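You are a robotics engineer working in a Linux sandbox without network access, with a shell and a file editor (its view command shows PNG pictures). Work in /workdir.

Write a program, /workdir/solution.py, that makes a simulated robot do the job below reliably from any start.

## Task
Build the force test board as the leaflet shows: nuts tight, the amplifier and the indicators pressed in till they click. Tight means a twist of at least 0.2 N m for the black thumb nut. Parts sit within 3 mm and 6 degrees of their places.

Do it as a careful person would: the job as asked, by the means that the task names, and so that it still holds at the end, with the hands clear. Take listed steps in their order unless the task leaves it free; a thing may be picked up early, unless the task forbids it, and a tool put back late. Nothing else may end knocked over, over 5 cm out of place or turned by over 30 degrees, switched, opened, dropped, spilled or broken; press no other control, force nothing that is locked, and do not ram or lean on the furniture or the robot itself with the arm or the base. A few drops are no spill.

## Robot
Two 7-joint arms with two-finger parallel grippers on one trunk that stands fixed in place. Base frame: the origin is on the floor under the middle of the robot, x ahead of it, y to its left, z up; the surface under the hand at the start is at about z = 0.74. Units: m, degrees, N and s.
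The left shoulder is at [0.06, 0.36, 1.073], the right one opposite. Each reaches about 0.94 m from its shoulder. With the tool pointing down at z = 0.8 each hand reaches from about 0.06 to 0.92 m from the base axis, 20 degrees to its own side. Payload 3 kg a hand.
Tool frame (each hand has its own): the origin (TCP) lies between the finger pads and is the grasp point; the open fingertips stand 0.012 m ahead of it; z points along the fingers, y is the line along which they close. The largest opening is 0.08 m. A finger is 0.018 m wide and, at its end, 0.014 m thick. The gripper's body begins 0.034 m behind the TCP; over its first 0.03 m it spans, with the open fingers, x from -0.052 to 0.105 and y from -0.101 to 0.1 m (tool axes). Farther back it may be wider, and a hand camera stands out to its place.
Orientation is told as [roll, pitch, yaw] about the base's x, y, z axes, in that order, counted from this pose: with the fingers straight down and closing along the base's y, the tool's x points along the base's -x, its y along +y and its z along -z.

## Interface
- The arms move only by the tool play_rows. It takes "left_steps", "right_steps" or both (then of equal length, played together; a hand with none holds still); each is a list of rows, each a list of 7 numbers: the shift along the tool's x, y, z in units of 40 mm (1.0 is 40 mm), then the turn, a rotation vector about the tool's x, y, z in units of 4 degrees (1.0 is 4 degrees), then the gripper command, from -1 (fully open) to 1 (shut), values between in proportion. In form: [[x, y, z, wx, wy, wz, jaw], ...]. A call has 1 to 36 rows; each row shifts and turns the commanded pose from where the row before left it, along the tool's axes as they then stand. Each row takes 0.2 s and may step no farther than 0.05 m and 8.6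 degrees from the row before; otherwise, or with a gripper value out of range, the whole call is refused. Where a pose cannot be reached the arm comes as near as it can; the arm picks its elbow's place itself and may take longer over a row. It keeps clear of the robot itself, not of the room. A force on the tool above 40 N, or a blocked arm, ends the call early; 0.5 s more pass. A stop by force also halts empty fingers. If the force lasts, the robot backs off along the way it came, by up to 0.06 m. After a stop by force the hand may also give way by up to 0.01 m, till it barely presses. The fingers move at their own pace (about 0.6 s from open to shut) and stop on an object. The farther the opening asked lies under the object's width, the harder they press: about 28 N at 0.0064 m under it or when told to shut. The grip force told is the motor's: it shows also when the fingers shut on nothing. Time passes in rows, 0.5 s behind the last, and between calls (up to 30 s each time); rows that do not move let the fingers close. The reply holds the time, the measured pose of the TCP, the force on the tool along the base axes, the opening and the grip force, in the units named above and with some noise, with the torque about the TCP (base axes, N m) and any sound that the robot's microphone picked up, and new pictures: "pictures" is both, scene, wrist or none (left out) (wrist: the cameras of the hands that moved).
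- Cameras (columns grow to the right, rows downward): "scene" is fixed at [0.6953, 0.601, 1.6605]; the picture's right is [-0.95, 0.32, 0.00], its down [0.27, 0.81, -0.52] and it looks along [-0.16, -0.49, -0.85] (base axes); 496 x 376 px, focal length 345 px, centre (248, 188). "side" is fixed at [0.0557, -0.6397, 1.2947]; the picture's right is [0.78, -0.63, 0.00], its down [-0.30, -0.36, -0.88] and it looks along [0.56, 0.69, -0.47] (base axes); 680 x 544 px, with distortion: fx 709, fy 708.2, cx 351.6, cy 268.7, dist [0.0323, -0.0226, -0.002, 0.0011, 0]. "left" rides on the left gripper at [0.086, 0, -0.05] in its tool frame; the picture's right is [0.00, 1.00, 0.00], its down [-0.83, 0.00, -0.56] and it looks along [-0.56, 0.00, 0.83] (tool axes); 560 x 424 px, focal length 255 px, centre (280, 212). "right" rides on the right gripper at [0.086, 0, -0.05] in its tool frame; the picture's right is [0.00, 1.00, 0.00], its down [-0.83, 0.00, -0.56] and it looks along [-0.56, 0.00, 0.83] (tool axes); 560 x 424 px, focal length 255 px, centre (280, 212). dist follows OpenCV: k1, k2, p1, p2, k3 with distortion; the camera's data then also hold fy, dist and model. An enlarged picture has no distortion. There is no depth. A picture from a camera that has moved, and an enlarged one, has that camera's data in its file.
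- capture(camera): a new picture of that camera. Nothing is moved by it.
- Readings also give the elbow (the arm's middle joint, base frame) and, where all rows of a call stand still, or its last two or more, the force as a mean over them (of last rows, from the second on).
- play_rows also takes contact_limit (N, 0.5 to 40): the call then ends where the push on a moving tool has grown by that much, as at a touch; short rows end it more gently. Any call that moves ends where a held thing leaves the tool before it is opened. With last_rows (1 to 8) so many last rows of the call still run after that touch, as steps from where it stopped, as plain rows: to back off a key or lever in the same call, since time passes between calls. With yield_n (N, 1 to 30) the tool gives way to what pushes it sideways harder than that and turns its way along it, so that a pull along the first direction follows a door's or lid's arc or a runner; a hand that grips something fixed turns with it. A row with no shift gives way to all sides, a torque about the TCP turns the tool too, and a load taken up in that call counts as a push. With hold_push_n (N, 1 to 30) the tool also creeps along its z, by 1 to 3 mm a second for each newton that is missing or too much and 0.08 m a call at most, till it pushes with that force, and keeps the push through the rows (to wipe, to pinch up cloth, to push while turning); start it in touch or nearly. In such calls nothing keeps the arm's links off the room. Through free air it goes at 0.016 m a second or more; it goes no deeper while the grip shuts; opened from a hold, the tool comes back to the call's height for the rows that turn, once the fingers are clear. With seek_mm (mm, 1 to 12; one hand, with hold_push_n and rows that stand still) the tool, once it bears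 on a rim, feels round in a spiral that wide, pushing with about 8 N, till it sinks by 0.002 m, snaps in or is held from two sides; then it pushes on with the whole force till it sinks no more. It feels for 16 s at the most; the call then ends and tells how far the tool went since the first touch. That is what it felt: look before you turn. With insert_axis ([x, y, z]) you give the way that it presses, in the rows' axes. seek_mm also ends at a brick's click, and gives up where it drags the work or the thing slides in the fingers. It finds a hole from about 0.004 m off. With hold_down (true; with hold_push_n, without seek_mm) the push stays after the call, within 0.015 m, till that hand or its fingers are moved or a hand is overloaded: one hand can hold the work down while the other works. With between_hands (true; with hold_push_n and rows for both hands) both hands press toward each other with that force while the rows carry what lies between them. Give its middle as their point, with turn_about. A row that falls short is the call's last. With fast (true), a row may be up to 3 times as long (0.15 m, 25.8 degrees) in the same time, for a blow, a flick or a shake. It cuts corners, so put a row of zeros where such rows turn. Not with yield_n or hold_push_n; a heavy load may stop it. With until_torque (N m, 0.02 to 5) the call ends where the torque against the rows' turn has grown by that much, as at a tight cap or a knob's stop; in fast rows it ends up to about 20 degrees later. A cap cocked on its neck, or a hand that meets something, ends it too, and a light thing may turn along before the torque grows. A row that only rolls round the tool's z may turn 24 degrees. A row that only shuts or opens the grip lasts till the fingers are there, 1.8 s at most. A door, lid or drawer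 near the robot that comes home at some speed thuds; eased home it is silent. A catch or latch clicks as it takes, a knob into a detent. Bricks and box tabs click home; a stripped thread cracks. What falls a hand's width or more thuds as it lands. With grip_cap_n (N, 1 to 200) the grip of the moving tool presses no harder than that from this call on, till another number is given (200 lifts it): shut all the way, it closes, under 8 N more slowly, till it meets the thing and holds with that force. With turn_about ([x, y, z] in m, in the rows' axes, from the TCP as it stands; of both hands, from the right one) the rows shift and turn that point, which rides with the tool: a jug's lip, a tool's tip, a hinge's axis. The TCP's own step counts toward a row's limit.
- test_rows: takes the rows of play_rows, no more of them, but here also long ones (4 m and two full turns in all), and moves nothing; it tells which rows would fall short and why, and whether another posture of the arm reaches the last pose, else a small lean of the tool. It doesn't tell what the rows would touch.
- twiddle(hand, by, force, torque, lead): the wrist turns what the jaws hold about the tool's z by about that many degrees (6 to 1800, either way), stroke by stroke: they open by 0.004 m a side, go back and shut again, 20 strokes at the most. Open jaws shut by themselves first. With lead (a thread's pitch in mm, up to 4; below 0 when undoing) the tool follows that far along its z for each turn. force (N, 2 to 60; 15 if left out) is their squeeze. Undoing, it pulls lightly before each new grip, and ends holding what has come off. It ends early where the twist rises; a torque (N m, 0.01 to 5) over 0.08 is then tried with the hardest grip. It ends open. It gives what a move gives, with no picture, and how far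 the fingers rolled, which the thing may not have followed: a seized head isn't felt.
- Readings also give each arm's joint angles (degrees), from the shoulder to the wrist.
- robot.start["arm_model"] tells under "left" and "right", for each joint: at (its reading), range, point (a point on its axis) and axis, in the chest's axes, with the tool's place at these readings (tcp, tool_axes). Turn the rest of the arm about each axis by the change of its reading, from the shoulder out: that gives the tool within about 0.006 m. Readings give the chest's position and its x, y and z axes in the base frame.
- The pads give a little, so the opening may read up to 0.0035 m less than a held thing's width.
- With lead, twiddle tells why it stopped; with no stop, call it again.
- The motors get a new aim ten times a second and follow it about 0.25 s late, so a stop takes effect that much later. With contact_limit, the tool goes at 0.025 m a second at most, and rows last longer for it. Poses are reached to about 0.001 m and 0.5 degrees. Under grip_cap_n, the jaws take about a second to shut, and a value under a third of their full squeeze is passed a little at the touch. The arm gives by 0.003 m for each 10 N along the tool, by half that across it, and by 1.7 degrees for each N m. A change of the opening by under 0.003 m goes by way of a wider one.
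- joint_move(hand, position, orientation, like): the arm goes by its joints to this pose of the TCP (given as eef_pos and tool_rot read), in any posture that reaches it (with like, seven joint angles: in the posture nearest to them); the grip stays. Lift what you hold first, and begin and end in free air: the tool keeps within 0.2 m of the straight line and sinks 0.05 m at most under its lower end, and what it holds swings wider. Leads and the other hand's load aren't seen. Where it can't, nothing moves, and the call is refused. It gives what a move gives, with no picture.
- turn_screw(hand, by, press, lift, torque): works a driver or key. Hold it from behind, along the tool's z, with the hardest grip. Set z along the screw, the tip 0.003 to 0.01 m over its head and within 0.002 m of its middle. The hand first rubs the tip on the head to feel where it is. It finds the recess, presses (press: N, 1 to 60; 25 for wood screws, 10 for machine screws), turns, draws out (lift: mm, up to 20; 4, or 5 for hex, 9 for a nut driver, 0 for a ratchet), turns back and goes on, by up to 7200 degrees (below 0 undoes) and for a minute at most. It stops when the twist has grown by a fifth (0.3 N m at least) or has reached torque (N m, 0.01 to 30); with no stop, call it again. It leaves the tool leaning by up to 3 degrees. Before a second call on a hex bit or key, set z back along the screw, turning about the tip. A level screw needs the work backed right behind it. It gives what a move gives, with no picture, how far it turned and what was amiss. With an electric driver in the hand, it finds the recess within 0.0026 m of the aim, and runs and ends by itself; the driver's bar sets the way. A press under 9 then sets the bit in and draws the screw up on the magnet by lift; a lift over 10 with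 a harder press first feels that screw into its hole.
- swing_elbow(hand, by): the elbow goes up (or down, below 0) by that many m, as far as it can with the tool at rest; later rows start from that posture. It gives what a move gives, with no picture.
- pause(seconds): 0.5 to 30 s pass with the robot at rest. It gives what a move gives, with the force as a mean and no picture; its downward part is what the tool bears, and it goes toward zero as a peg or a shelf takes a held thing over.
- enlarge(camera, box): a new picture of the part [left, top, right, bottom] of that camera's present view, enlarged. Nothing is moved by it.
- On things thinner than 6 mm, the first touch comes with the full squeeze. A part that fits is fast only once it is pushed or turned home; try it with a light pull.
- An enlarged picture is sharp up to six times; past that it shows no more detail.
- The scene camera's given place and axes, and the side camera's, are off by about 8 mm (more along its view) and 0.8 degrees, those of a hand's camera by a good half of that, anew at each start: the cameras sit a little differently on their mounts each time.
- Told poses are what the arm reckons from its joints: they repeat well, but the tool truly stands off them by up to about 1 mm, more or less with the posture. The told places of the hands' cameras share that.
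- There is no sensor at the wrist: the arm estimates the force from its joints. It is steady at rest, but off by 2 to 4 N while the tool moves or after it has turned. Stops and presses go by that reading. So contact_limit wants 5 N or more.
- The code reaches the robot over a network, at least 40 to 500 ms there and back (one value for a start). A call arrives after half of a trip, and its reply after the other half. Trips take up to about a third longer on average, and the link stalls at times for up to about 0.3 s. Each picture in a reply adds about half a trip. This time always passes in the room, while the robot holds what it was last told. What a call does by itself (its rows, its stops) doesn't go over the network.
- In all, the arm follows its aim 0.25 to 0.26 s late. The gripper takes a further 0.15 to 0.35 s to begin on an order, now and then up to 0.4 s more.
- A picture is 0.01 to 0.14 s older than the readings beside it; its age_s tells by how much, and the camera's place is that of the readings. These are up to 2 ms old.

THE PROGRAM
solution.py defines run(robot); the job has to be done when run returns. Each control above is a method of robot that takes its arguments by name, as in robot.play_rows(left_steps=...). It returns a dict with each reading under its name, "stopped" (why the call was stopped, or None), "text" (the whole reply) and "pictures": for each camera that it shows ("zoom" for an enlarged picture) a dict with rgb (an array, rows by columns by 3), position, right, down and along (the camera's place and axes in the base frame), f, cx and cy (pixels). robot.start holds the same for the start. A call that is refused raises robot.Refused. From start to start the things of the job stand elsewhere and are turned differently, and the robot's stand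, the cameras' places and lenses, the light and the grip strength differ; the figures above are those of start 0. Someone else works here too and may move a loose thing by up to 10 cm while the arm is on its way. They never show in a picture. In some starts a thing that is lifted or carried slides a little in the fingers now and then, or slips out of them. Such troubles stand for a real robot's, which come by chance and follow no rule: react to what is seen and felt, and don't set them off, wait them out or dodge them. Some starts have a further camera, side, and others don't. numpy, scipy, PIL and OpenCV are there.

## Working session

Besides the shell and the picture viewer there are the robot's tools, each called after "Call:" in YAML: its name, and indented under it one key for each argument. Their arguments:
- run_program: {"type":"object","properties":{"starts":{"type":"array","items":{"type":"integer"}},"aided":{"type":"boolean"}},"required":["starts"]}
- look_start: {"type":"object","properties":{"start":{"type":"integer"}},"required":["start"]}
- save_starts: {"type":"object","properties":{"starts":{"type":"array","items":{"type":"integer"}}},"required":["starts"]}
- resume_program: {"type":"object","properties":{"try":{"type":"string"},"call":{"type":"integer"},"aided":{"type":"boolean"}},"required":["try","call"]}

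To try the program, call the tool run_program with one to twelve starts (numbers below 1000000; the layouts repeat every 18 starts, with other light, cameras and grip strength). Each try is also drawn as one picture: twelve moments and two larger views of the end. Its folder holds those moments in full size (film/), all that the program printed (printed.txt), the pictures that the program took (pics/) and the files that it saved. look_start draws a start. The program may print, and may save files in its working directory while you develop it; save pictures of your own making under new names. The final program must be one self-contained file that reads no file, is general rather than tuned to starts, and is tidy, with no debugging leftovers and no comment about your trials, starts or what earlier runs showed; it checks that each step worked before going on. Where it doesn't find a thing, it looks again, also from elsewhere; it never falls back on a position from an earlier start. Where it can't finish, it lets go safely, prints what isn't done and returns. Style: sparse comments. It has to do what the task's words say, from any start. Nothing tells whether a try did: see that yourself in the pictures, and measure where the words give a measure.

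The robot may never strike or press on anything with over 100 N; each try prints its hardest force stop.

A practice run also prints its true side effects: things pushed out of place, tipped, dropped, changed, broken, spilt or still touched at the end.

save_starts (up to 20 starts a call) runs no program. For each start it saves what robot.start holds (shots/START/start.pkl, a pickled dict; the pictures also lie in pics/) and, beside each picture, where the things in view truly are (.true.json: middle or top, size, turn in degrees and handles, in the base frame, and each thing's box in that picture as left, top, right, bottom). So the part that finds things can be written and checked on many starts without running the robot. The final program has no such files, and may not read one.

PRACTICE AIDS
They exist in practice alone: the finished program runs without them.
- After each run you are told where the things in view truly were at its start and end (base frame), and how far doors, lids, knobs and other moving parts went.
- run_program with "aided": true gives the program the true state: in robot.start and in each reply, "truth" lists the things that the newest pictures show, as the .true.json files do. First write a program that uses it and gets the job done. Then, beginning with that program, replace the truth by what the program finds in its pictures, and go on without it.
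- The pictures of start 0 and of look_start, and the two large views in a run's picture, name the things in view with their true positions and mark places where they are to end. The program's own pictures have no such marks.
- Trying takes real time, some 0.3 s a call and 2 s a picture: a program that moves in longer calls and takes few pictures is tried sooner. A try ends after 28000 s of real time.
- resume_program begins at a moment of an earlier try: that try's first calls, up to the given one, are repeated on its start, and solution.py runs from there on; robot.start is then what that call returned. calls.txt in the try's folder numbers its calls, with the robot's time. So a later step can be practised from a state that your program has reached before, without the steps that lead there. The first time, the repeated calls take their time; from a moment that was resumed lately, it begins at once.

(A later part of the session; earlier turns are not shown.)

View /workdir/tmp/m.png

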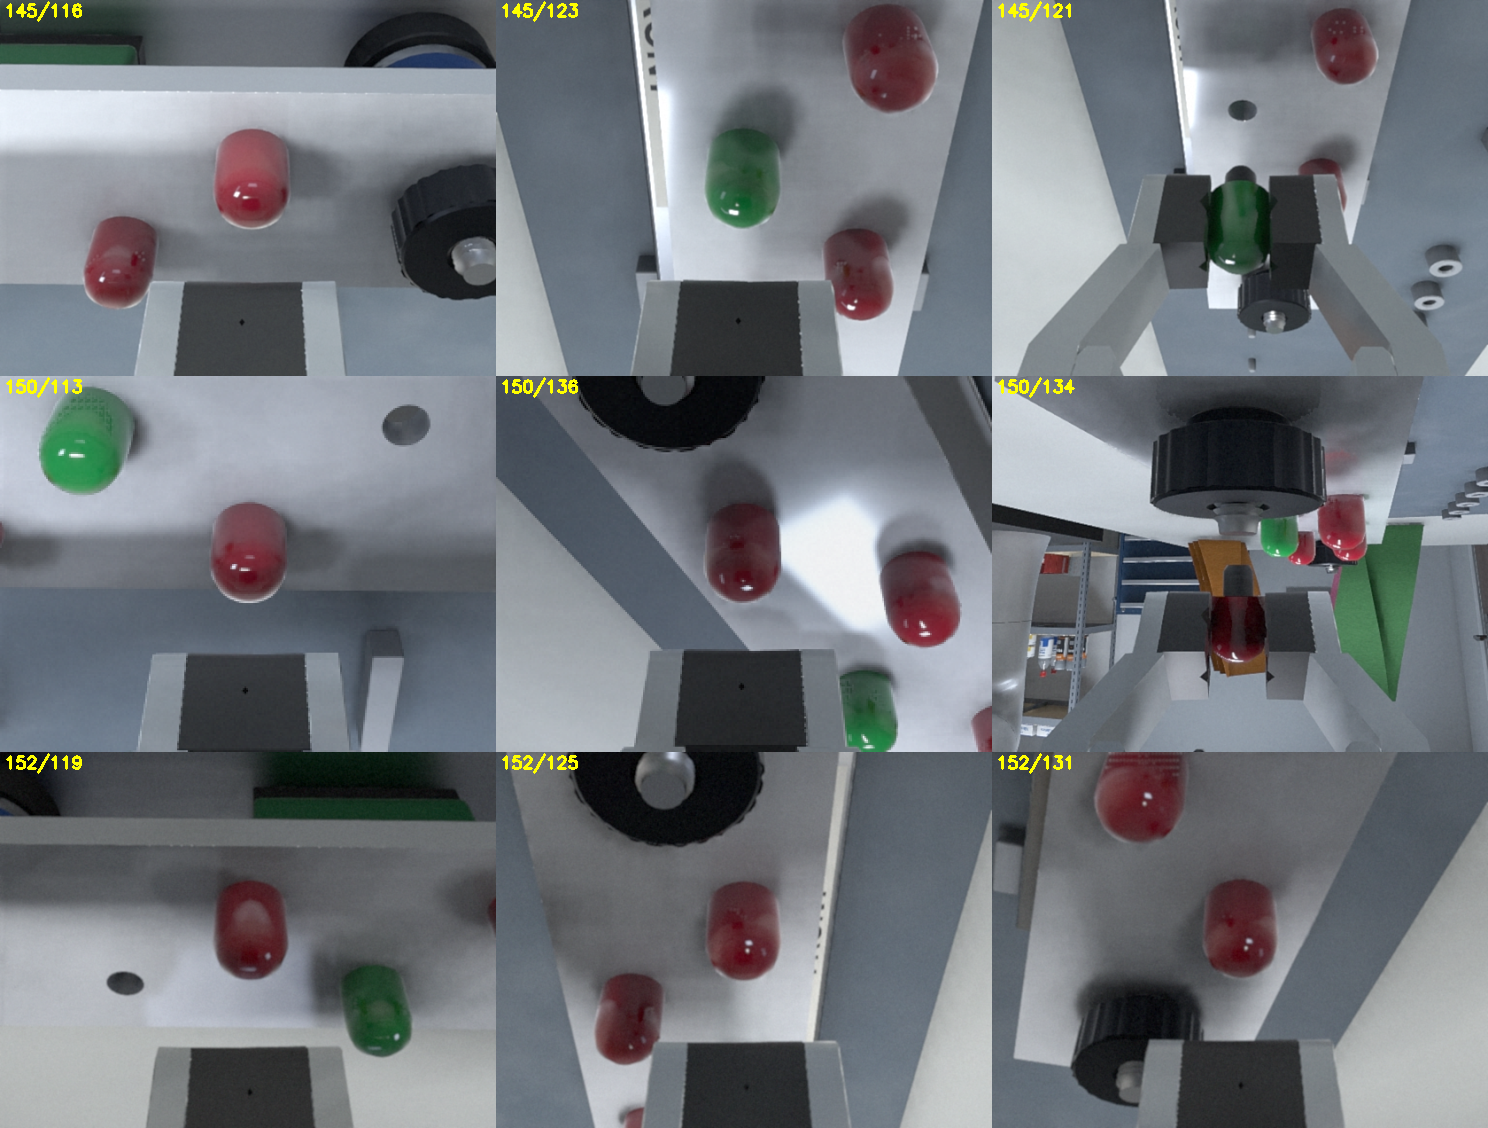

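```bash
cd /workdir && awk '$1>590 && $1<730' runs/035_start146/log.txt | cut -c1-230; echo ......; awk '$1>505 && $1<570' runs/035_start150/log.txt | cut -c1-230; echo .....; awk '$1>870 && $1<1030' runs/035_start150/log.txt | cut -c1-230
```

```text
 611.6  screwed True  right [-16.3, 27.8, 28.3, 117.6, -20.7, 39.1, -109.4]
 612.9  board pic[83] s0.89 d[0.1 -0.6 0.2] 0.2deg [-0.0 -1.5 -0.7] 0.10
 612.9  gauge thumb nut 0 pic[83] s0.66 d[-0.4 -0.2 0.4] 0.2deg h 0.4
 612.9 DONE thumb nut 0 
 623.4 INSPECT thumb nut ([-71.7 348.0 3.5] t90 h179 y-0) s0.53 -> rubber damper ([-72.3 341.5 6.7] t97 h-180 y-180) s0.41 thumb nut ([-73.7 347.3 3.5] t90 h179 y178) s0.42 rubber damper ([-81.5 355.3 8.7] t90 h-0 y-180) s0.46 thu
 623.4 PRINT trying again: the thumb nut isn't where it was seen
 632.5 stock [86, 87, 88] indr 191,-82 t0 0.84; indr 49,-272 t0 0.84; indr 33,-449 t90 0.82; indr -142,-214 t90 0.68; indg -63,-93 t0 0.77; indg 86,-514 t75 0.35; cell -35,-9 t69 0.61; cell -34,25 t115 0.59; cell 153,22 t58 0.49; 
 647.1 INSPECT thumb nut ([92.8 -74.9 0.9] t64 h-0 y180) s0.33 -> rubber damper ([108.0 -70.7 -0.3] t90 h-87 y-87) s0.00 thumb nut ([109.1 -68.4 -1.5] t90 h-88 y-88) s0.00 [89, 90, 91] the thumb nut isn't where it was seen
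 647.1 PRINT trying again: the thumb nut isn't where it was seen
 655.4 INSPECT thumb nut ([20.6 -494.7 -8.0] t80 h-145 y35) s0.27 -> rubber damper ([26.9 -488.2 -5.0] t60 h-96 y84) s0.26 thumb nut ([25.3 -503.3 -6.5] t90 h-95 y84) s0.19 rubber damper ([27.6 -488.2 -4.1] t61 h-97 y83) s0.27 thu
 655.4 PRINT trying again: the thumb nut isn't where it was seen
 662.6 INSPECT thumb nut ([-43.5 -94.3 -3.0] t120 h-179 y-179) s0.25 -> rubber damper ([-45.2 -95.4 -0.7] t57 h-2 y178) s0.00 thumb nut ([-45.6 -103.4 -2.8] t53 h-2 y178) s0.24 rubber damper ([-44.4 -102.4 -2.0] t57 h-2 y178) s0.2
 662.6 PRINT trying again: the thumb nut isn't where it was seen
 669.7 INSPECT thumb nut ([95.8 77.6 0.7] t38 h1 y-179) s0.25 -> rubber damper ([110.2 78.4 3.4] t58 h-90 y90) s0.08 thumb nut ([108.4 73.2 -0.2] t62 h88 y-92) s0.13 [98, 99, 100] the thumb nut isn't where it was seen
 669.7 PRINT trying again: the thumb nut isn't where it was seen
 673.9 INSPECT rubber damper ([186.9 -24.6 -10.8] t24 h-3 y177) s0.57 -> rubber damper ([186.7 -13.8 -9.2] t29 h-10 y170) s0.28 thumb nut ([185.1 -19.1 -11.4] t19 h-1 y179) s0.73 [101, 102] 
 673.9  plan right w27 pitch-37 at [5.2 -0.0 7.6] tilt18 yaw-1  to None strain 0.3 crowd 0.6
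 684.3  pick pic[103] s0.62 d[0.3 0.0 0.0] 0.0deg w25.8 g35 
 689.8  hand pic104 s0.70 moved [0.4 -0.2 0.3] 0.4deg
 689.8  board pic[104] s0.71 d[0.7 0.6 -0.1] 0.0deg [0.7 -0.9 -0.8] 0.06
 689.8  lined [641.5 -51.5 821.0] tilt37 yaw165 lift 1.5 i 1
 694.4    > r [641.3 -51.5 837.9] F [-0.6, 2.1, 2.5] w25.8 stopped in row 5 (right hand): TOUCH
 697.4    > r [640.8 -51.1 828.5] F [0.8, 0.5, 1.8] w25.8 the right tool went since the first touch: [-0.0007, 0.0003, -0.0092] | stopped in row 4 (right hand): it sank and bears again, or is held from two sides; the commanded pos
 697.4  let go [640.8 -51.1 828.5] w25.8 click False
 702.3  board pic[105] s0.80 d[0.3 -0.3 0.1] 0.1deg [0.9 -1.2 -0.7] -0.04
 702.3  gauge thumb nut 1 pic[105] s0.75 d[-0.4 0.4 7.3] 0.1deg h 7.3
......
 524.8  screwed True  left [8.9, 40.1, 25.8, 96.4, -22.0, 48.4, 59.0]
 526.0  board pic[75] s0.83 d[0.5 -0.3 0.2] 0.2deg [0.5 -1.1 -1.0] -0.29
 526.0  gauge thumb nut 0 pic[75] s0.62 d[-0.2 0.4 -0.8] 0.2deg h -0.8
 526.0 DONE thumb nut 0 
 531.4 INSPECT thumb nut ([-77.5 -116.0 3.5] t87 h180 y-0) s0.43 -> rubber damper ([-86.2 -122.6 1.6] t104 h-180 y-180) s0.21 thumb nut ([-83.8 -110.7 1.4] t104 h180 y180) s0.00 rubber damper ([-95.4 -130.5 2.2] t70 h-0 y180) s0.0
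 531.4 PRINT trying again: the thumb nut isn't where it was seen
 543.9 INSPECT thumb nut ([-90.6 -291.6 3.4] t90 h-1 y-1) s0.41 -> rubber damper ([-87.5 -284.0 3.8] t82 h-180 y0) s0.24 thumb nut ([-90.7 -279.5 3.8] t63 h1 y-179) s0.23 rubber damper ([-93.0 -291.8 3.6] t62 h0 y-180) s0.24 thumb
 543.9 PRINT trying again: the thumb nut isn't where it was seen
 551.8 INSPECT thumb nut ([141.1 -433.8 -14.2] t15 h-17 y163) s0.38 -> rubber damper ([143.1 -434.9 -9.3] t45 h-168 y12) s0.15 thumb nut ([140.5 -435.6 -13.4] t0 h-89 y34) s0.79 [82, 83, 84] 
 551.8  plan right w27 pitch10 at [-0.3 -0.0 9.5] tilt10 yaw79  to None strain 0.1 crowd 0.2
 563.0  pick pic[85] s0.72 d[-0.4 -1.2 -0.0] 0.0deg w26.4 g24 
 567.5  hand pic86 s0.65 moved [-0.4 -0.1 0.3] 0.4deg
 567.5  board pic[86] s0.75 d[0.1 0.1 -0.1] 0.2deg [0.6 -0.9 -1.1] -0.45
 567.5  lined [640.7 198.8 821.5] tilt10 yaw-165 lift 0.5 i 1
.....
 872.1  board pic[113] s0.81 d[-0.4 -0.1 -0.0] 0.0deg [0.4 0.3 -1.0] -0.53
 872.1  gauge red indicator 1 pic[113] s0.59 d[0.0 0.1 0.4] 0.1deg h 0.4
 872.1 DONE red indicator 1 
 876.0 INSPECT red indicator ([205.9 -13.2 -9.2] t0 h47 y15) s0.52 -> red indicator ([208.0 -14.1 -11.3] t142 h-180 y-180) s0.73 [114, 115] 
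 876.0 PRINT trying again: no room for the fingers round the red indicator
 886.9 stock [116, 117, 118] indr 208,-14 t142 0.73; damr -88,-345 t90 0.61; damr 36,-103 t94 0.50; damr 2,91 t32 0.49; damr -88,-229 t90 0.44; nutt 101,-216 t180 0.40; damr -79,87 t93 0.37; damr 95,42 t63 0.37; damr 90,-76 t64 0.
 894.5 INSPECT red indicator ([208.0 -14.1 -11.3] t142 h-180 y-180) s0.73 -> red indicator ([207.2 -14.9 -10.4] t147 h166 y166) s0.79 [119, 120] 
 894.5  plan left w15 pitch124 at [-5.0 -0.2 10.0] tilt24 yaw-0 ROUGH to ([-160.0 -120.0 -9.2] t147 h166 y166) strain 1.4 crowd inf
 905.8  pick pic[121] s0.79 d[-0.9 -0.2 0.0] 0.3deg w13.0 g24 
 912.9  let go [480.0 -6.5 758.3] w13.0 click False
 919.8 INSPECT red indicator ([-160.0 -120.0 -9.2] t147 h76 y76) s0.90 -> red indicator ([-160.3 -133.5 -13.3] t90 h91 y87) s0.84 [122, 123] 
 919.8  plan left w14 pitch90 at [-1.2 -0.0 9.0] tilt0 yaw-89  to ([-50.0 -260.0 -3.3] t90 h-150 y-150) strain 0.3 crowd 0.0
 935.0  pick pic[124] s0.01 d[-0.2 -0.0 0.0] 0.0deg w22.9 g0 the red indicator has moved
 935.0 PRINT trying again: the red indicator has moved
 944.1 stock [125, 126, 127] indr -148,-74 t90 0.83; indr -14,-51 t48 0.54; indr 7,-24 t47 0.47; indg -15,1 t36 0.52; damr -88,-345 t90 0.61; damr -35,-39 t77 0.51; damr 36,-103 t94 0.50; damr 2,91 t32 0.49; damr -88,-229 t90 0.44
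 952.1 INSPECT red indicator ([-148.4 -74.0 -13.3] t90 h46 y-126) s0.83 -> red indicator ([-148.2 -73.4 -13.3] t90 h46 y44) s0.87 [128, 129] 
 952.1  plan left w14 pitch90 at [-1.2 -0.0 9.0] tilt0 yaw-134  to ([-50.0 -260.0 -3.3] t90 h-150 y-150) strain 0.5 crowd 0.0
 972.9  pick pic[130] s0.72 d[0.5 0.5 -0.0] 0.2deg w12.7 g24 
 981.2  let go [589.4 -155.7 766.8] w12.7 click False
 993.8 INSPECT red indicator ([-50.0 -260.0 -3.3] t90 h-150 y-33) s0.90 -> red indicator ([-48.9 -259.4 -3.3] t90 h-150 y-152) s0.87 [131, 132] 
 993.8  plan left w14 pitch-41 at [-1.2 -0.0 12.9] tilt49 yaw-150  to None strain 0.1 crowd 1.2
1010.2  pick pic[133] s0.79 d[0.1 -0.2 -0.0] 0.1deg w12.7 g24 
1014.6  hand pic134 s0.76 moved [-0.1 -0.2 -0.1] 0.5deg
1014.6  board pic[134] s0.58 d[0.2 1.3 -0.0] 0.0deg [0.5 0.3 -1.0] -0.56
1014.6  lined [632.0 168.4 817.2] tilt41 yaw-105 lift 5.5 i 0
1021.0  let go [632.1 169.2 820.1] w12.7 click False
1026.0  board pic[135] s0.75 d[0.1 1.4 -0.1] 0.1deg [0.6 0.2 -1.1] -0.63
1026.0  gauge red indicator 0 pic[135] s0.75 d[-0.1 0.2 0.2] 0.0deg h 0.2
1026.0  press
1029.7    > l [629.6 159.5 832.3] F [0.3, 1.2, -1.0] w0.0 heard: snap | stopped in row 8 (left hand): TOUCH
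```

```bash
cd /workdir && cat src/[a-z]_*.py > solution.py && python3 -m py_compile solution.py && awk 'length>120' solution.py | wc -l && wc -l solution.py && cat src/a_core.py src/b_shapes.py
```

```text
0
1899 solution.py
"""Builds the force test board: finds the parts with the hand cameras and fits them in the leaflet's order."""
import itertools
from collections import namedtuple
from contextlib import suppress
from functools import cached_property, lru_cache

import cv2
import numpy as np
from scipy import ndimage, sparse
from scipy.optimize import least_squares
from scipy.spatial.transform import Rotation

MM = 0.001
EX, EY, UP = np.eye(3)
TOOL_DOWN = np.diag([-1.0, 1.0, -1.0])
FINGERTIP = 12 * MM
PICTURE_SIZE = np.array([560.0, 424.0])


class Trouble(Exception):
    """A step did not work out."""


# ---------------------------------------------------------------- geometry

def vec(*values):
    return np.array(values, float)


def norm(v):
    return np.linalg.norm(v, axis=-1)


def dot(a, b):
    return (a * b).sum(-1)


def unit(v):
    return v / np.maximum(norm(v), 1e-12)[..., None]


def square_to(v, axis):
    """The direction nearest to v that is square to the axis."""
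    return unit(v - dot(v, axis)[..., None] * axis)


def rotation(rotvec):
    return cv2.Rodrigues(np.asarray(rotvec, float))[0]


def turn(axis, degrees):
    return rotation(np.asarray(axis) * np.radians(degrees))


def angle(a, b):
    return np.degrees(np.arccos(np.clip(dot(unit(a), unit(b)), -1, 1)))


def angle_apart(a, b):
    return np.degrees(np.arccos(np.clip(((a * b).sum((-2, -1)) - 1) / 2, -1, 1)))


def swing(a, b):
    """The shortest rotation vector that takes direction a to direction b."""
    axis = np.cross(a, b)
    if norm(axis) < 1e-9:
        axis = np.cross(a, EX if abs(a[0]) < 0.9 else EY)
    return unit(axis) * np.radians(angle(a, b))


def spokes(count, shift=0.0):
    a = (np.arange(count) + shift) * 2 * np.pi / count
    return np.stack([np.cos(a), np.sin(a), 0 * a], 1)


def heading(v):
    return float(np.degrees(np.arctan2(v[1], v[0])))


def wrap(degrees, about=0.0):
    return (degrees - about + 180) % 360 - 180 + about


class Pose(namedtuple("Pose", "p R")):
    """A place and its axes, or an array of them."""

    @staticmethod
    def stack(poses):
        return Pose(np.array([q.p for q in poses]), np.array([q.R for q in poses]))

    def take(self, index):
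        return Pose(self.p[index], self.R[index])

    def __matmul__(self, other):
        return Pose(self.p + (self.R @ other.p[..., None])[..., 0], self.R @ other.R)

    def inverse(self):
        return Pose(-(self.p[..., None, :] @ self.R)[..., 0, :], self.R.swapaxes(-1, -2))

    def map(self, points):
        return (self.p if self.p.ndim == 1 else self.p[..., None, :]) + np.asarray(points) @ self.R.swapaxes(-1, -2)

    def shifted(self, by):
        return Pose(self.p + by, self.R)

    def at_height(self, z):
        return Pose(vec(self.p[0], self.p[1], z), self.R)

    @property
    def axis(self):
        return self.R[..., 2]


def at(x, y, z, R=np.eye(3)):
    return Pose(vec(x, y, z) * MM, R)


def tool_axes(yaw=0.0, pitch=0.0):
    return turn(UP, yaw) @ turn(EY, pitch) @ TOOL_DOWN


def lean_and_yaw(R):
    lean = swing(-UP, R[:, 2])
    return lean, heading(-(rotation(-lean) @ R)[:, 0])


# ---------------------------------------------------------------- pictures

CAMERA = Pose(vec(0.086, 0, -0.05), turn(EY, -34.19) @ turn(UP, 90))


def seat(mount):
    return CAMERA @ Pose(mount[:3], rotation(mount[3:]))


class View:
    """A hand camera's picture, taken with the tool at tcp; mount corrects its seat, and cast its colours."""

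    def __init__(self, picture, tcp, mount, cast):
        self.cast = cast
        shrink = 0.5 if picture["f"] > 800 else 1.0
        self.rgb = cv2.resize(np.uint8(picture["rgb"]), None, fx=shrink, fy=shrink, interpolation=cv2.INTER_AREA)
        self.f = float(picture["f"]) * shrink
        self.centre = vec(picture["cx"], picture["cy"]) * shrink - 0.5
        u, _, vt = np.linalg.svd(np.array([picture[k] for k in ("right", "down", "along")], float).T)
        self.tool = Pose(np.array(tcp, float), u @ vt @ CAMERA.R.T)
        self.hidden = np.zeros(self.rgb.shape[:2], bool)
        self.remount(mount)

    def remount(self, mount):
        self.eye = self.tool @ seat(mount)

    @cached_property
    def edges(self):
        return Edges(self.rgb)

    def project(self, points):
        local = (np.asarray(points) - self.eye.p) @ self.eye.R
        return self.centre + self.f * local[..., :2] / np.maximum(local[..., 2:], 1e-3)

    def rays(self, pixels):
        flat = (np.asarray(pixels, float) - self.centre) / self.f
        return unit(np.concatenate([flat, np.ones_like(flat[..., :1])], -1) @ self.eye.R.T)

    def on_level(self, pixels, z):
        rays = self.rays(pixels)
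        return self.eye.p + rays * (z - self.eye.p[2]) / np.minimum(rays[..., 2:], -1e-3)

    def scale(self, point):
        """Pixels to the metre at that point."""
        return self.f / max(float((point - self.eye.p) @ self.eye.axis), 1e-3)

    def inside(self, pixels, margin=0.0):
        size = np.array(self.rgb.shape[1::-1]) - 1
        return np.all((pixels >= margin) & (pixels <= size - margin), axis=-1)


# ---------------------------------------------------------------- arms

Posture = namedtuple("Posture", "stretch wrist limb roll bend spin")
LIMB = np.array(list(itertools.product(range(0, 141, 35), range(0, 81, 40)))) * MM
STROKE = 190
ROLLS = [at(0, 0, 0, turn(UP, degrees)) for degrees in np.linspace(0, STROKE, 9)]


class Arm:
    UPPER, FORE, FORE_SKEW, WRIST_OFFSET, HAND = 0.3266, 0.3928, np.radians(12.1), 0.088, 0.207

    def __init__(self, robot, side):
        self.robot, self.side = robot, side
        self.sign = 1 if side == "left" else -1
        chest = Pose(np.array(robot.start["chest position"], float), np.array(robot.start["chest axes"], float).T)
        self.shoulder = chest.map(robot.start["arm_model"][side]["point"][0])
        self.mount, self.cast = np.zeros(6), np.ones(3)
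        self.focal = robot.start["pictures"][side]["f"]
        self.jaw, self.parked, self.clicked, self.pops, self.balks = -1.0, False, False, 0, []
        self.easy_joints = list(robot.start[side + "_joint angles"])
        self.read(robot.start)
        self.aim = self.pose
        self.rest = Pose(self.shoulder + vec(0.3, self.sign * 0.14, 0.03), TOOL_DOWN)

    def read(self, reply):
        self.reply = reply
        turned = Rotation.from_euler("xyz", reply[self.side + "_tool_rot"], degrees=True).as_matrix()
        self.pose = Pose(np.array(reply[self.side + "_eef_pos"], float), turned @ TOOL_DOWN)
        self.width, self.squeeze = float(reply[self.side + "_width"]), float(reply[self.side + "_finger_force"])
        sounds = " ".join(line for line in reply.get("text", "").splitlines() if "heard:" in line)
        self.clicked |= "snap" in sounds
        self.pops += "pop" in sounds

    @property
    def holding(self):
        return self.jaw == 1 and self.width > 4 * MM

    @property
    def wound_up(self):
        """Whether the shoulder has swung far out of the posture that the planning reckons with."""
        return abs(self.reply[self.side + "_joint angles"][0]) > 85

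    def is_near(self, goal, slack=1.0):
        return norm(self.pose.p - goal.p) < 4 * MM * slack and angle_apart(self.pose.R, goal.R) < 3 * slack

    def azimuth(self, point):
        return heading(point - self.shoulder)

    def posture(self, pose):
        """How the arm stands at that tool pose, elbow up; limb holds points in the middle of its wrist and forearm."""
        z = pose.axis
        fore = unit((pose.p - self.shoulder) * vec(1, 1, 0)) - 0.3 * UP
        for _ in range(4):
            out = square_to(fore, z)
            wrist = pose.p - self.HAND * z - self.WRIST_OFFSET * out
            length, along = norm(wrist - self.shoulder), unit(wrist - self.shoulder)
            above = square_to(UP, along)
            d = np.minimum(length, self.UPPER + self.FORE)[..., None]
            dip = np.arccos(np.clip((d * d + self.FORE ** 2 - self.UPPER ** 2) / (2 * d * self.FORE), -1, 1))
            fore = along * np.cos(dip + self.FORE_SKEW) - above * np.sin(dip + self.FORE_SKEW)
        spin = np.degrees(np.arctan2(dot(out, pose.R[..., 1]), -dot(out, pose.R[..., 0])))
        hinge = unit(np.cross(fore, z))
        limb = wrist[..., None, :] - LIMB @ np.stack([fore, self.sign * hinge], -2)
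        return Posture(length / (self.UPPER + self.FORE), wrist, limb, angle(hinge, np.cross(above, along)),
                       angle(fore, z), wrap(-self.sign * spin, -45))

    def strain(self, pose, terrain, limit=1.0):
        """0 for a pose at ease, more where it has failed and toward the limits of arm and room, infinite past them."""
        q = self.posture(pose)
        apart = np.minimum(*(norm(place[..., :2] - self.rest.p[:2] * (1, -1)) for place in (pose.p, q.wrist)))
        near = np.stack([(q.stretch - 0.88) / 0.1, (0.45 - q.stretch) / 0.09, (q.roll - 60) / 40, (35 - q.bend) / 21,
                         (q.bend - 130) / 20, (np.abs(q.spin + 45) - 115) / 35, (0.35 - apart) / 0.08,
                         (0.105 - terrain.above(q.limb, 18).min(-1)) / 0.03])
        failures = sum((norm(pose.p - balk.p) < 0.06) & (angle_apart(pose.R, balk.R) < 22) for balk in self.balks)
        return np.where(near.max(0) < limit, (np.maximum(near, 0) ** 2).sum(0) + 2.0 * failures, np.inf)

    def travel_time(self, pose):
        spin = np.abs(self.posture(pose).spin - self.posture(self.aim).spin)
        return np.maximum(norm(pose.p - self.aim.p) / 0.24, np.maximum(spin, angle_apart(pose.R, self.aim.R)) / 40)

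    def between(self, a, b, step=0.048, turn_step=8.3):
        """Poses from a to b, turning the way that the last joint allows."""
        (lean_a, yaw_a), (lean_b, yaw_b) = lean_and_yaw(a.R), lean_and_yaw(b.R)
        expected = (self.azimuth(b.p) - self.azimuth(a.p)
                    + self.sign * (self.posture(b).spin - self.posture(a).spin))
        twist = wrap(yaw_b - yaw_a, expected)
        sweep = np.hypot(twist, np.degrees(norm(lean_b - lean_a)))
        count = int(max(1, np.ceil(norm(b.p - a.p) / step), np.ceil(sweep / turn_step)))
        while True:
            poses = [Pose(a.p + t * (b.p - a.p),
                          rotation(lean_a + t * (lean_b - lean_a)) @ tool_axes(yaw_a + t * twist))
                     for t in np.linspace(0, 1, count + 1)]
            if all(angle_apart(u.R, v.R) < 8.5 for u, v in zip(poses, poses[1:])):
                return poses[1:]
            count += 1

    def play(self, poses, shut=0, **options):
        """Plays poses as rows, so many of them first with the fingers shut; False if the arm was stopped on the way."""
        for first in range(0, len(poses), 36):
            chunk, rows = poses[first:first + 36], []
            for k, (last, pose) in enumerate(zip([self.aim] + chunk, chunk), first):
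                change = last.inverse() @ pose
                spin = Rotation.from_matrix(change.R).as_rotvec(degrees=True)
                rows.append([float(v) for v in (*change.p / 0.04, *spin / 4, 1 if k < shut else self.jaw)])
            self.read(self.robot.play_rows(**{self.side + "_steps": rows}, **options))
            self.arrived(chunk[-1])
            if self.reply["stopped"]:
                return False
        return True

    def arrived(self, goal):
        """Keeps track of the commanded pose, which the arm follows only to within its dead band."""
        slip = self.pose.p - goal.p
        twist = Rotation.from_matrix(self.pose.R @ goal.R.T).as_rotvec()
        if self.reply["stopped"] or norm(slip) > 2 * MM or norm(twist) > np.radians(1.2):
            self.aim = self.pose
        else:
            self.aim = Pose(goal.p + 0.2 * slip, rotation(0.2 * twist) @ goal.R)

    def move(self, *goals, step=0.048, **options):
        poses, last = [], self.aim
        for goal in goals:
            if norm(goal.p - last.p) > 1e-5 or angle_apart(goal.R, last.R) > 0.01:
                poses += self.between(last, goal, step) + [goal]
            last = goal
        return self.play(poses + [last], **options)

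    def hold(self, rows=1, **options):
        self.play([self.aim] * rows, **options)

    def set_opening(self, width):
        self.jaw = float(np.clip(1 - width / 0.04, -1, 1))

    def grip(self, width):
        self.set_opening(width)
        self.hold()

    def push(self, force, **options):
        down = [float(v) for v in -self.aim.R[2]]
        self.hold(4, hold_push_n=force, insert_axis=down, **options)
        self.aim = self.pose

    def rub(self, force, reach):
        """Rubs to and fro in three directions while the upright tool pushes down."""
        steps = (0.5, 1, 0.5, 0, -0.5, -1, -0.5, 0)
        self.play([self.aim.shifted(t * reach * way) for way in spokes(3) for t in steps], hold_push_n=force)
        self.aim = self.pose

    def stroke(self, base, high, low):
        """Shuts the fingers, rolls clockwise while sinking between those heights over base, opens and rolls back."""
        forth = [(base @ roll).shifted(height * UP) for roll, height in zip(ROLLS, np.linspace(high, low, len(ROLLS)))]
        back = [Pose(forth[-1].p, pose.R) for pose in forth[::-1]]
        return self.play(forth + back + back[-1:] * 2, shut=len(forth))

    def unwind(self):
        """Takes the arm up and aside, and there into the posture that it had at the start."""
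        self.move(self.aim.at_height(self.rest.p[2]))
        self.move(Pose(self.rest.p, self.aim.R))
        if norm(self.pose.p - self.rest.p) < 0.1:
            self.read(self.robot.joint_move(hand=self.side, position=self.rest.p.tolist(), orientation=[0.0] * 3,
                                            like=self.easy_joints))
            self.aim = self.pose

    def view(self, picture):
        return View(picture, self.pose.p, self.mount, self.cast)

    def look(self):
        return self.view(self.robot.capture(camera=self.side)["pictures"][self.side])

    def zoom(self, points, margin):
        """An enlarged picture that holds these points with that margin (m) round them."""
        eye = self.pose @ seat(self.mount)
        local = eye.inverse().map(np.reshape(points, (-1, 3)))
        depth = np.maximum(local[:, 2:], 0.02)
        pixels = PICTURE_SIZE / 2 + self.focal * local[:, :2] / depth
        pad = self.focal * margin * np.hypot(1, local[:, :2] / depth) / depth
        low, high = (pixels - pad).min(0), (pixels + pad).max(0)
        size = PICTURE_SIZE * np.clip(((high - low) / PICTURE_SIZE).max(), 1 / 6, 1)
        corner = np.clip((low + high - size) / 2, 0, PICTURE_SIZE - size)
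        box = [float(v) for v in (*corner, *(corner + size))]
        return self.view(self.robot.enlarge(camera=self.side, box=box)["pictures"]["zoom"])


# ---------------------------------------------------------------- shapes (given in mm)

def rim(radius, z, face, centre=(0, 0), hole=False, count=None):
    """A round edge of a flat face that looks up (1) or down (-1); with face 0, a line round a barrel."""
    out = spokes(count or int(12 + radius))
    flat = 0 * out + face * UP if face else out
    return out * radius + vec(*centre, z), np.cross(UP, out), flat, flat if hole else out


def barrel(radius, heights, centre=(0, 0), count=20):
    points = np.concatenate([spokes(count) * radius + vec(*centre, z) for z in heights])
    before, after = (np.tile(spokes(count, shift), (len(heights), 1)) for shift in (-0.5, 0.5))
    return points, 0 * points, before, after


def dome(radius, z, height, count=20):
    def ball(lift, shift):
        return np.concatenate([spokes(count, shift) * np.cos(a) + UP * np.sin(a)
                               for a in np.radians(np.arange(5) * 18 + 9 + lift)])
    size = vec(radius, radius, height)
    points = np.tile(ball(0, 0) * size + z * UP, (2, 1))
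    return (points, 0 * points, unit(np.concatenate([ball(0, -0.5), ball(-9, 0)]) / size),
            unit(np.concatenate([ball(0, 0.5), ball(9, 0)]) / size))


def block(half, z=0.0, spacing=5.0, top_only=False):
    rows = []
    for k, a, b in itertools.product(range(3), (-1, 1), (-1, 1)):
        along, u, v = np.roll(np.eye(3), -k, 0)
        if top_only and (a * u + b * v)[2] <= 0:
            continue
        count = max(1, int(2 * half[k] / spacing))
        for t in (np.arange(count) + 0.5) * 2 / count - 1:
            rows.append(((t * along + a * u + b * v) * half + z * UP, along, a * u, b * v))
    return tuple(np.array(column) for column in zip(*rows))


def strokes(face, *lines, count=6):
    """Straight edges that show from the side that face points to."""
    a, b = np.repeat(np.array(lines, float), count, 0).transpose(1, 0, 2)
    t = np.resize((np.arange(count) + 0.5) / count, len(a))[:, None]
    face = np.tile(face, (len(a), 1))
    return a + t * (b - a), unit(b - a), face, face


def washer(radius, half, bore):
    return (rim(radius, half, 1), rim(radius, -half, -1), barrel(radius, (-half / 2, half / 2)),
            rim(bore, half, 1, hole=True), rim(bore, -half, -1, hole=True))


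class Shape:
    """Short pieces of a thing's edges, each between two faces; plates hide what lies behind them."""

    def __init__(self, *groups, plates=()):
        points, self.along, self.before, self.after = (np.concatenate(column) for column in zip(*groups))
        self.points = points * MM
        self.smooth = ~self.along.any(1)
        self.bulge = unit(self.before + self.after) * self.smooth[:, None]
        self.plates = [(z * MM, vec(x, y) * MM, power) for z, x, y, power in plates]

    def visible(self, eyes):
        a, b = (eyes @ n.T > (n * self.points).sum(1) for n in (self.before, self.after))
        which, piece = np.nonzero(np.where(self.smooth, a != b, a | b))
        for z, half, power in self.plates:
            point = self.points[piece]
            sight = eyes[which] - point
            t = (z - point[:, 2]) / (sight[:, 2] + 1e-12)
            hit = (point[:, :2] + t[:, None] * sight[:, :2]) / half
            free = (t < 1e-4) | ((hit ** power).sum(1) > 1)
            which, piece = which[free], piece[free]
        return which, piece


STUDS = [(0, -95), (0, 95)]
LAMP_HOLES = [(-12, 0), (-12, 54), (12, 27), (12, -27), (-12, -54)]
PINS = [(0, -15), (0, 15)]

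OPEN_PADS_SHAPE = Shape(*(strokes(unit(CAMERA.p), [(9, 41 * s, 9.9), (9, 51 * s, 9.9)],
                                  [(-8.4, 41 * s, -5.2), (-8.4, 47 * s, -5.2)], [(9, 42 * s, -5.2), (9, 48 * s, -5.2)],
                                  [(9, 49.3 * s, -4), (9, 49.3 * s, 9)], [(-7.5, 48 * s, -5.2), (8, 48 * s, -5.2)])
                          for s in (-1, 1)))
PANEL_SHAPE = Shape(block((27.4, 119.9, 4), spacing=10),
                    *(rim(4.6, 4, 1, c, hole=True) for c in STUDS),
                    *(rim(4.05, 4, 1, c, hole=True) for c in LAMP_HOLES))
BASE_SHAPE = Shape(block((39.6, 124.7, 1), -1, spacing=10, top_only=True),
                   block((12, 26, 4), 4, spacing=4, top_only=True),
                   *(rim(3.6, 8, 1, c, hole=True, count=10) for c in PINS),
                   *(barrel(3.8, range(38, 60, 3), c) for c in STUDS))
DAMPER_SHAPE = Shape(*washer(18.9, 4.5, 4.5))
CELL_SHAPE = Shape(*washer(17, 7.5, 4.5), rim(17, 3.9, 0), rim(17, -3.9, 0))
SPACER_SHAPE = Shape(*washer(11.9, 4.1, 4.5))
NUT_SHAPE = Shape(rim(13.7, 6.65, 1), rim(13.7, -2.6, -1), barrel(13.7, (-0.5, 4.5)), rim(4.4, 6.65, 1, hole=True),
                  rim(9, -6.8, -1), barrel(9, [-5]), rim(4.4, -6.8, -1, hole=True), plates=[(-2.6, 13.7, 13.7, 2)])
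LAMP_SHAPE = Shape(dome(6.9, 6.4, 5), barrel(6.9, (-2.5, -0.5, 1.5, 3.5, 5.4)), rim(6.9, -3.5, -1),
                   barrel(3.6, (-9, -7, -5)), rim(2.4, -11, -1, count=10), plates=[(-3.5, 6.9, 6.9, 2)])
AMPLIFIER_SHAPE = Shape(block((14.4, 25.2, 8.75), 3.75, spacing=4),
                        *(barrel(2.8, (-10.5, -8.5, -6.5), c) for c in PINS),
                        *(rim(2.2, -12.5, -1, c, count=8) for c in PINS), plates=[(-5, 14.4, 25.2, 20)])
LEAFLET_SHAPE = Shape(strokes(-EX, [(0, -210, 4.5), (0, 210, 4.5)], *([(0, y, 4.5), (0, y, 120)] for y in (-210, 210)),
                              *([(0, -185, z), (0, -12, z)] for z in (19, 29.5, 69, 79)),
                              *([(0, y, 19), (0, y, 79)] for y in (-188, -8.5)), count=12),
                      *([a @ turn(EY, 90) for a in rim(9, 0, 1, (49.5, y))] for y in (-170.5, -31)))
```

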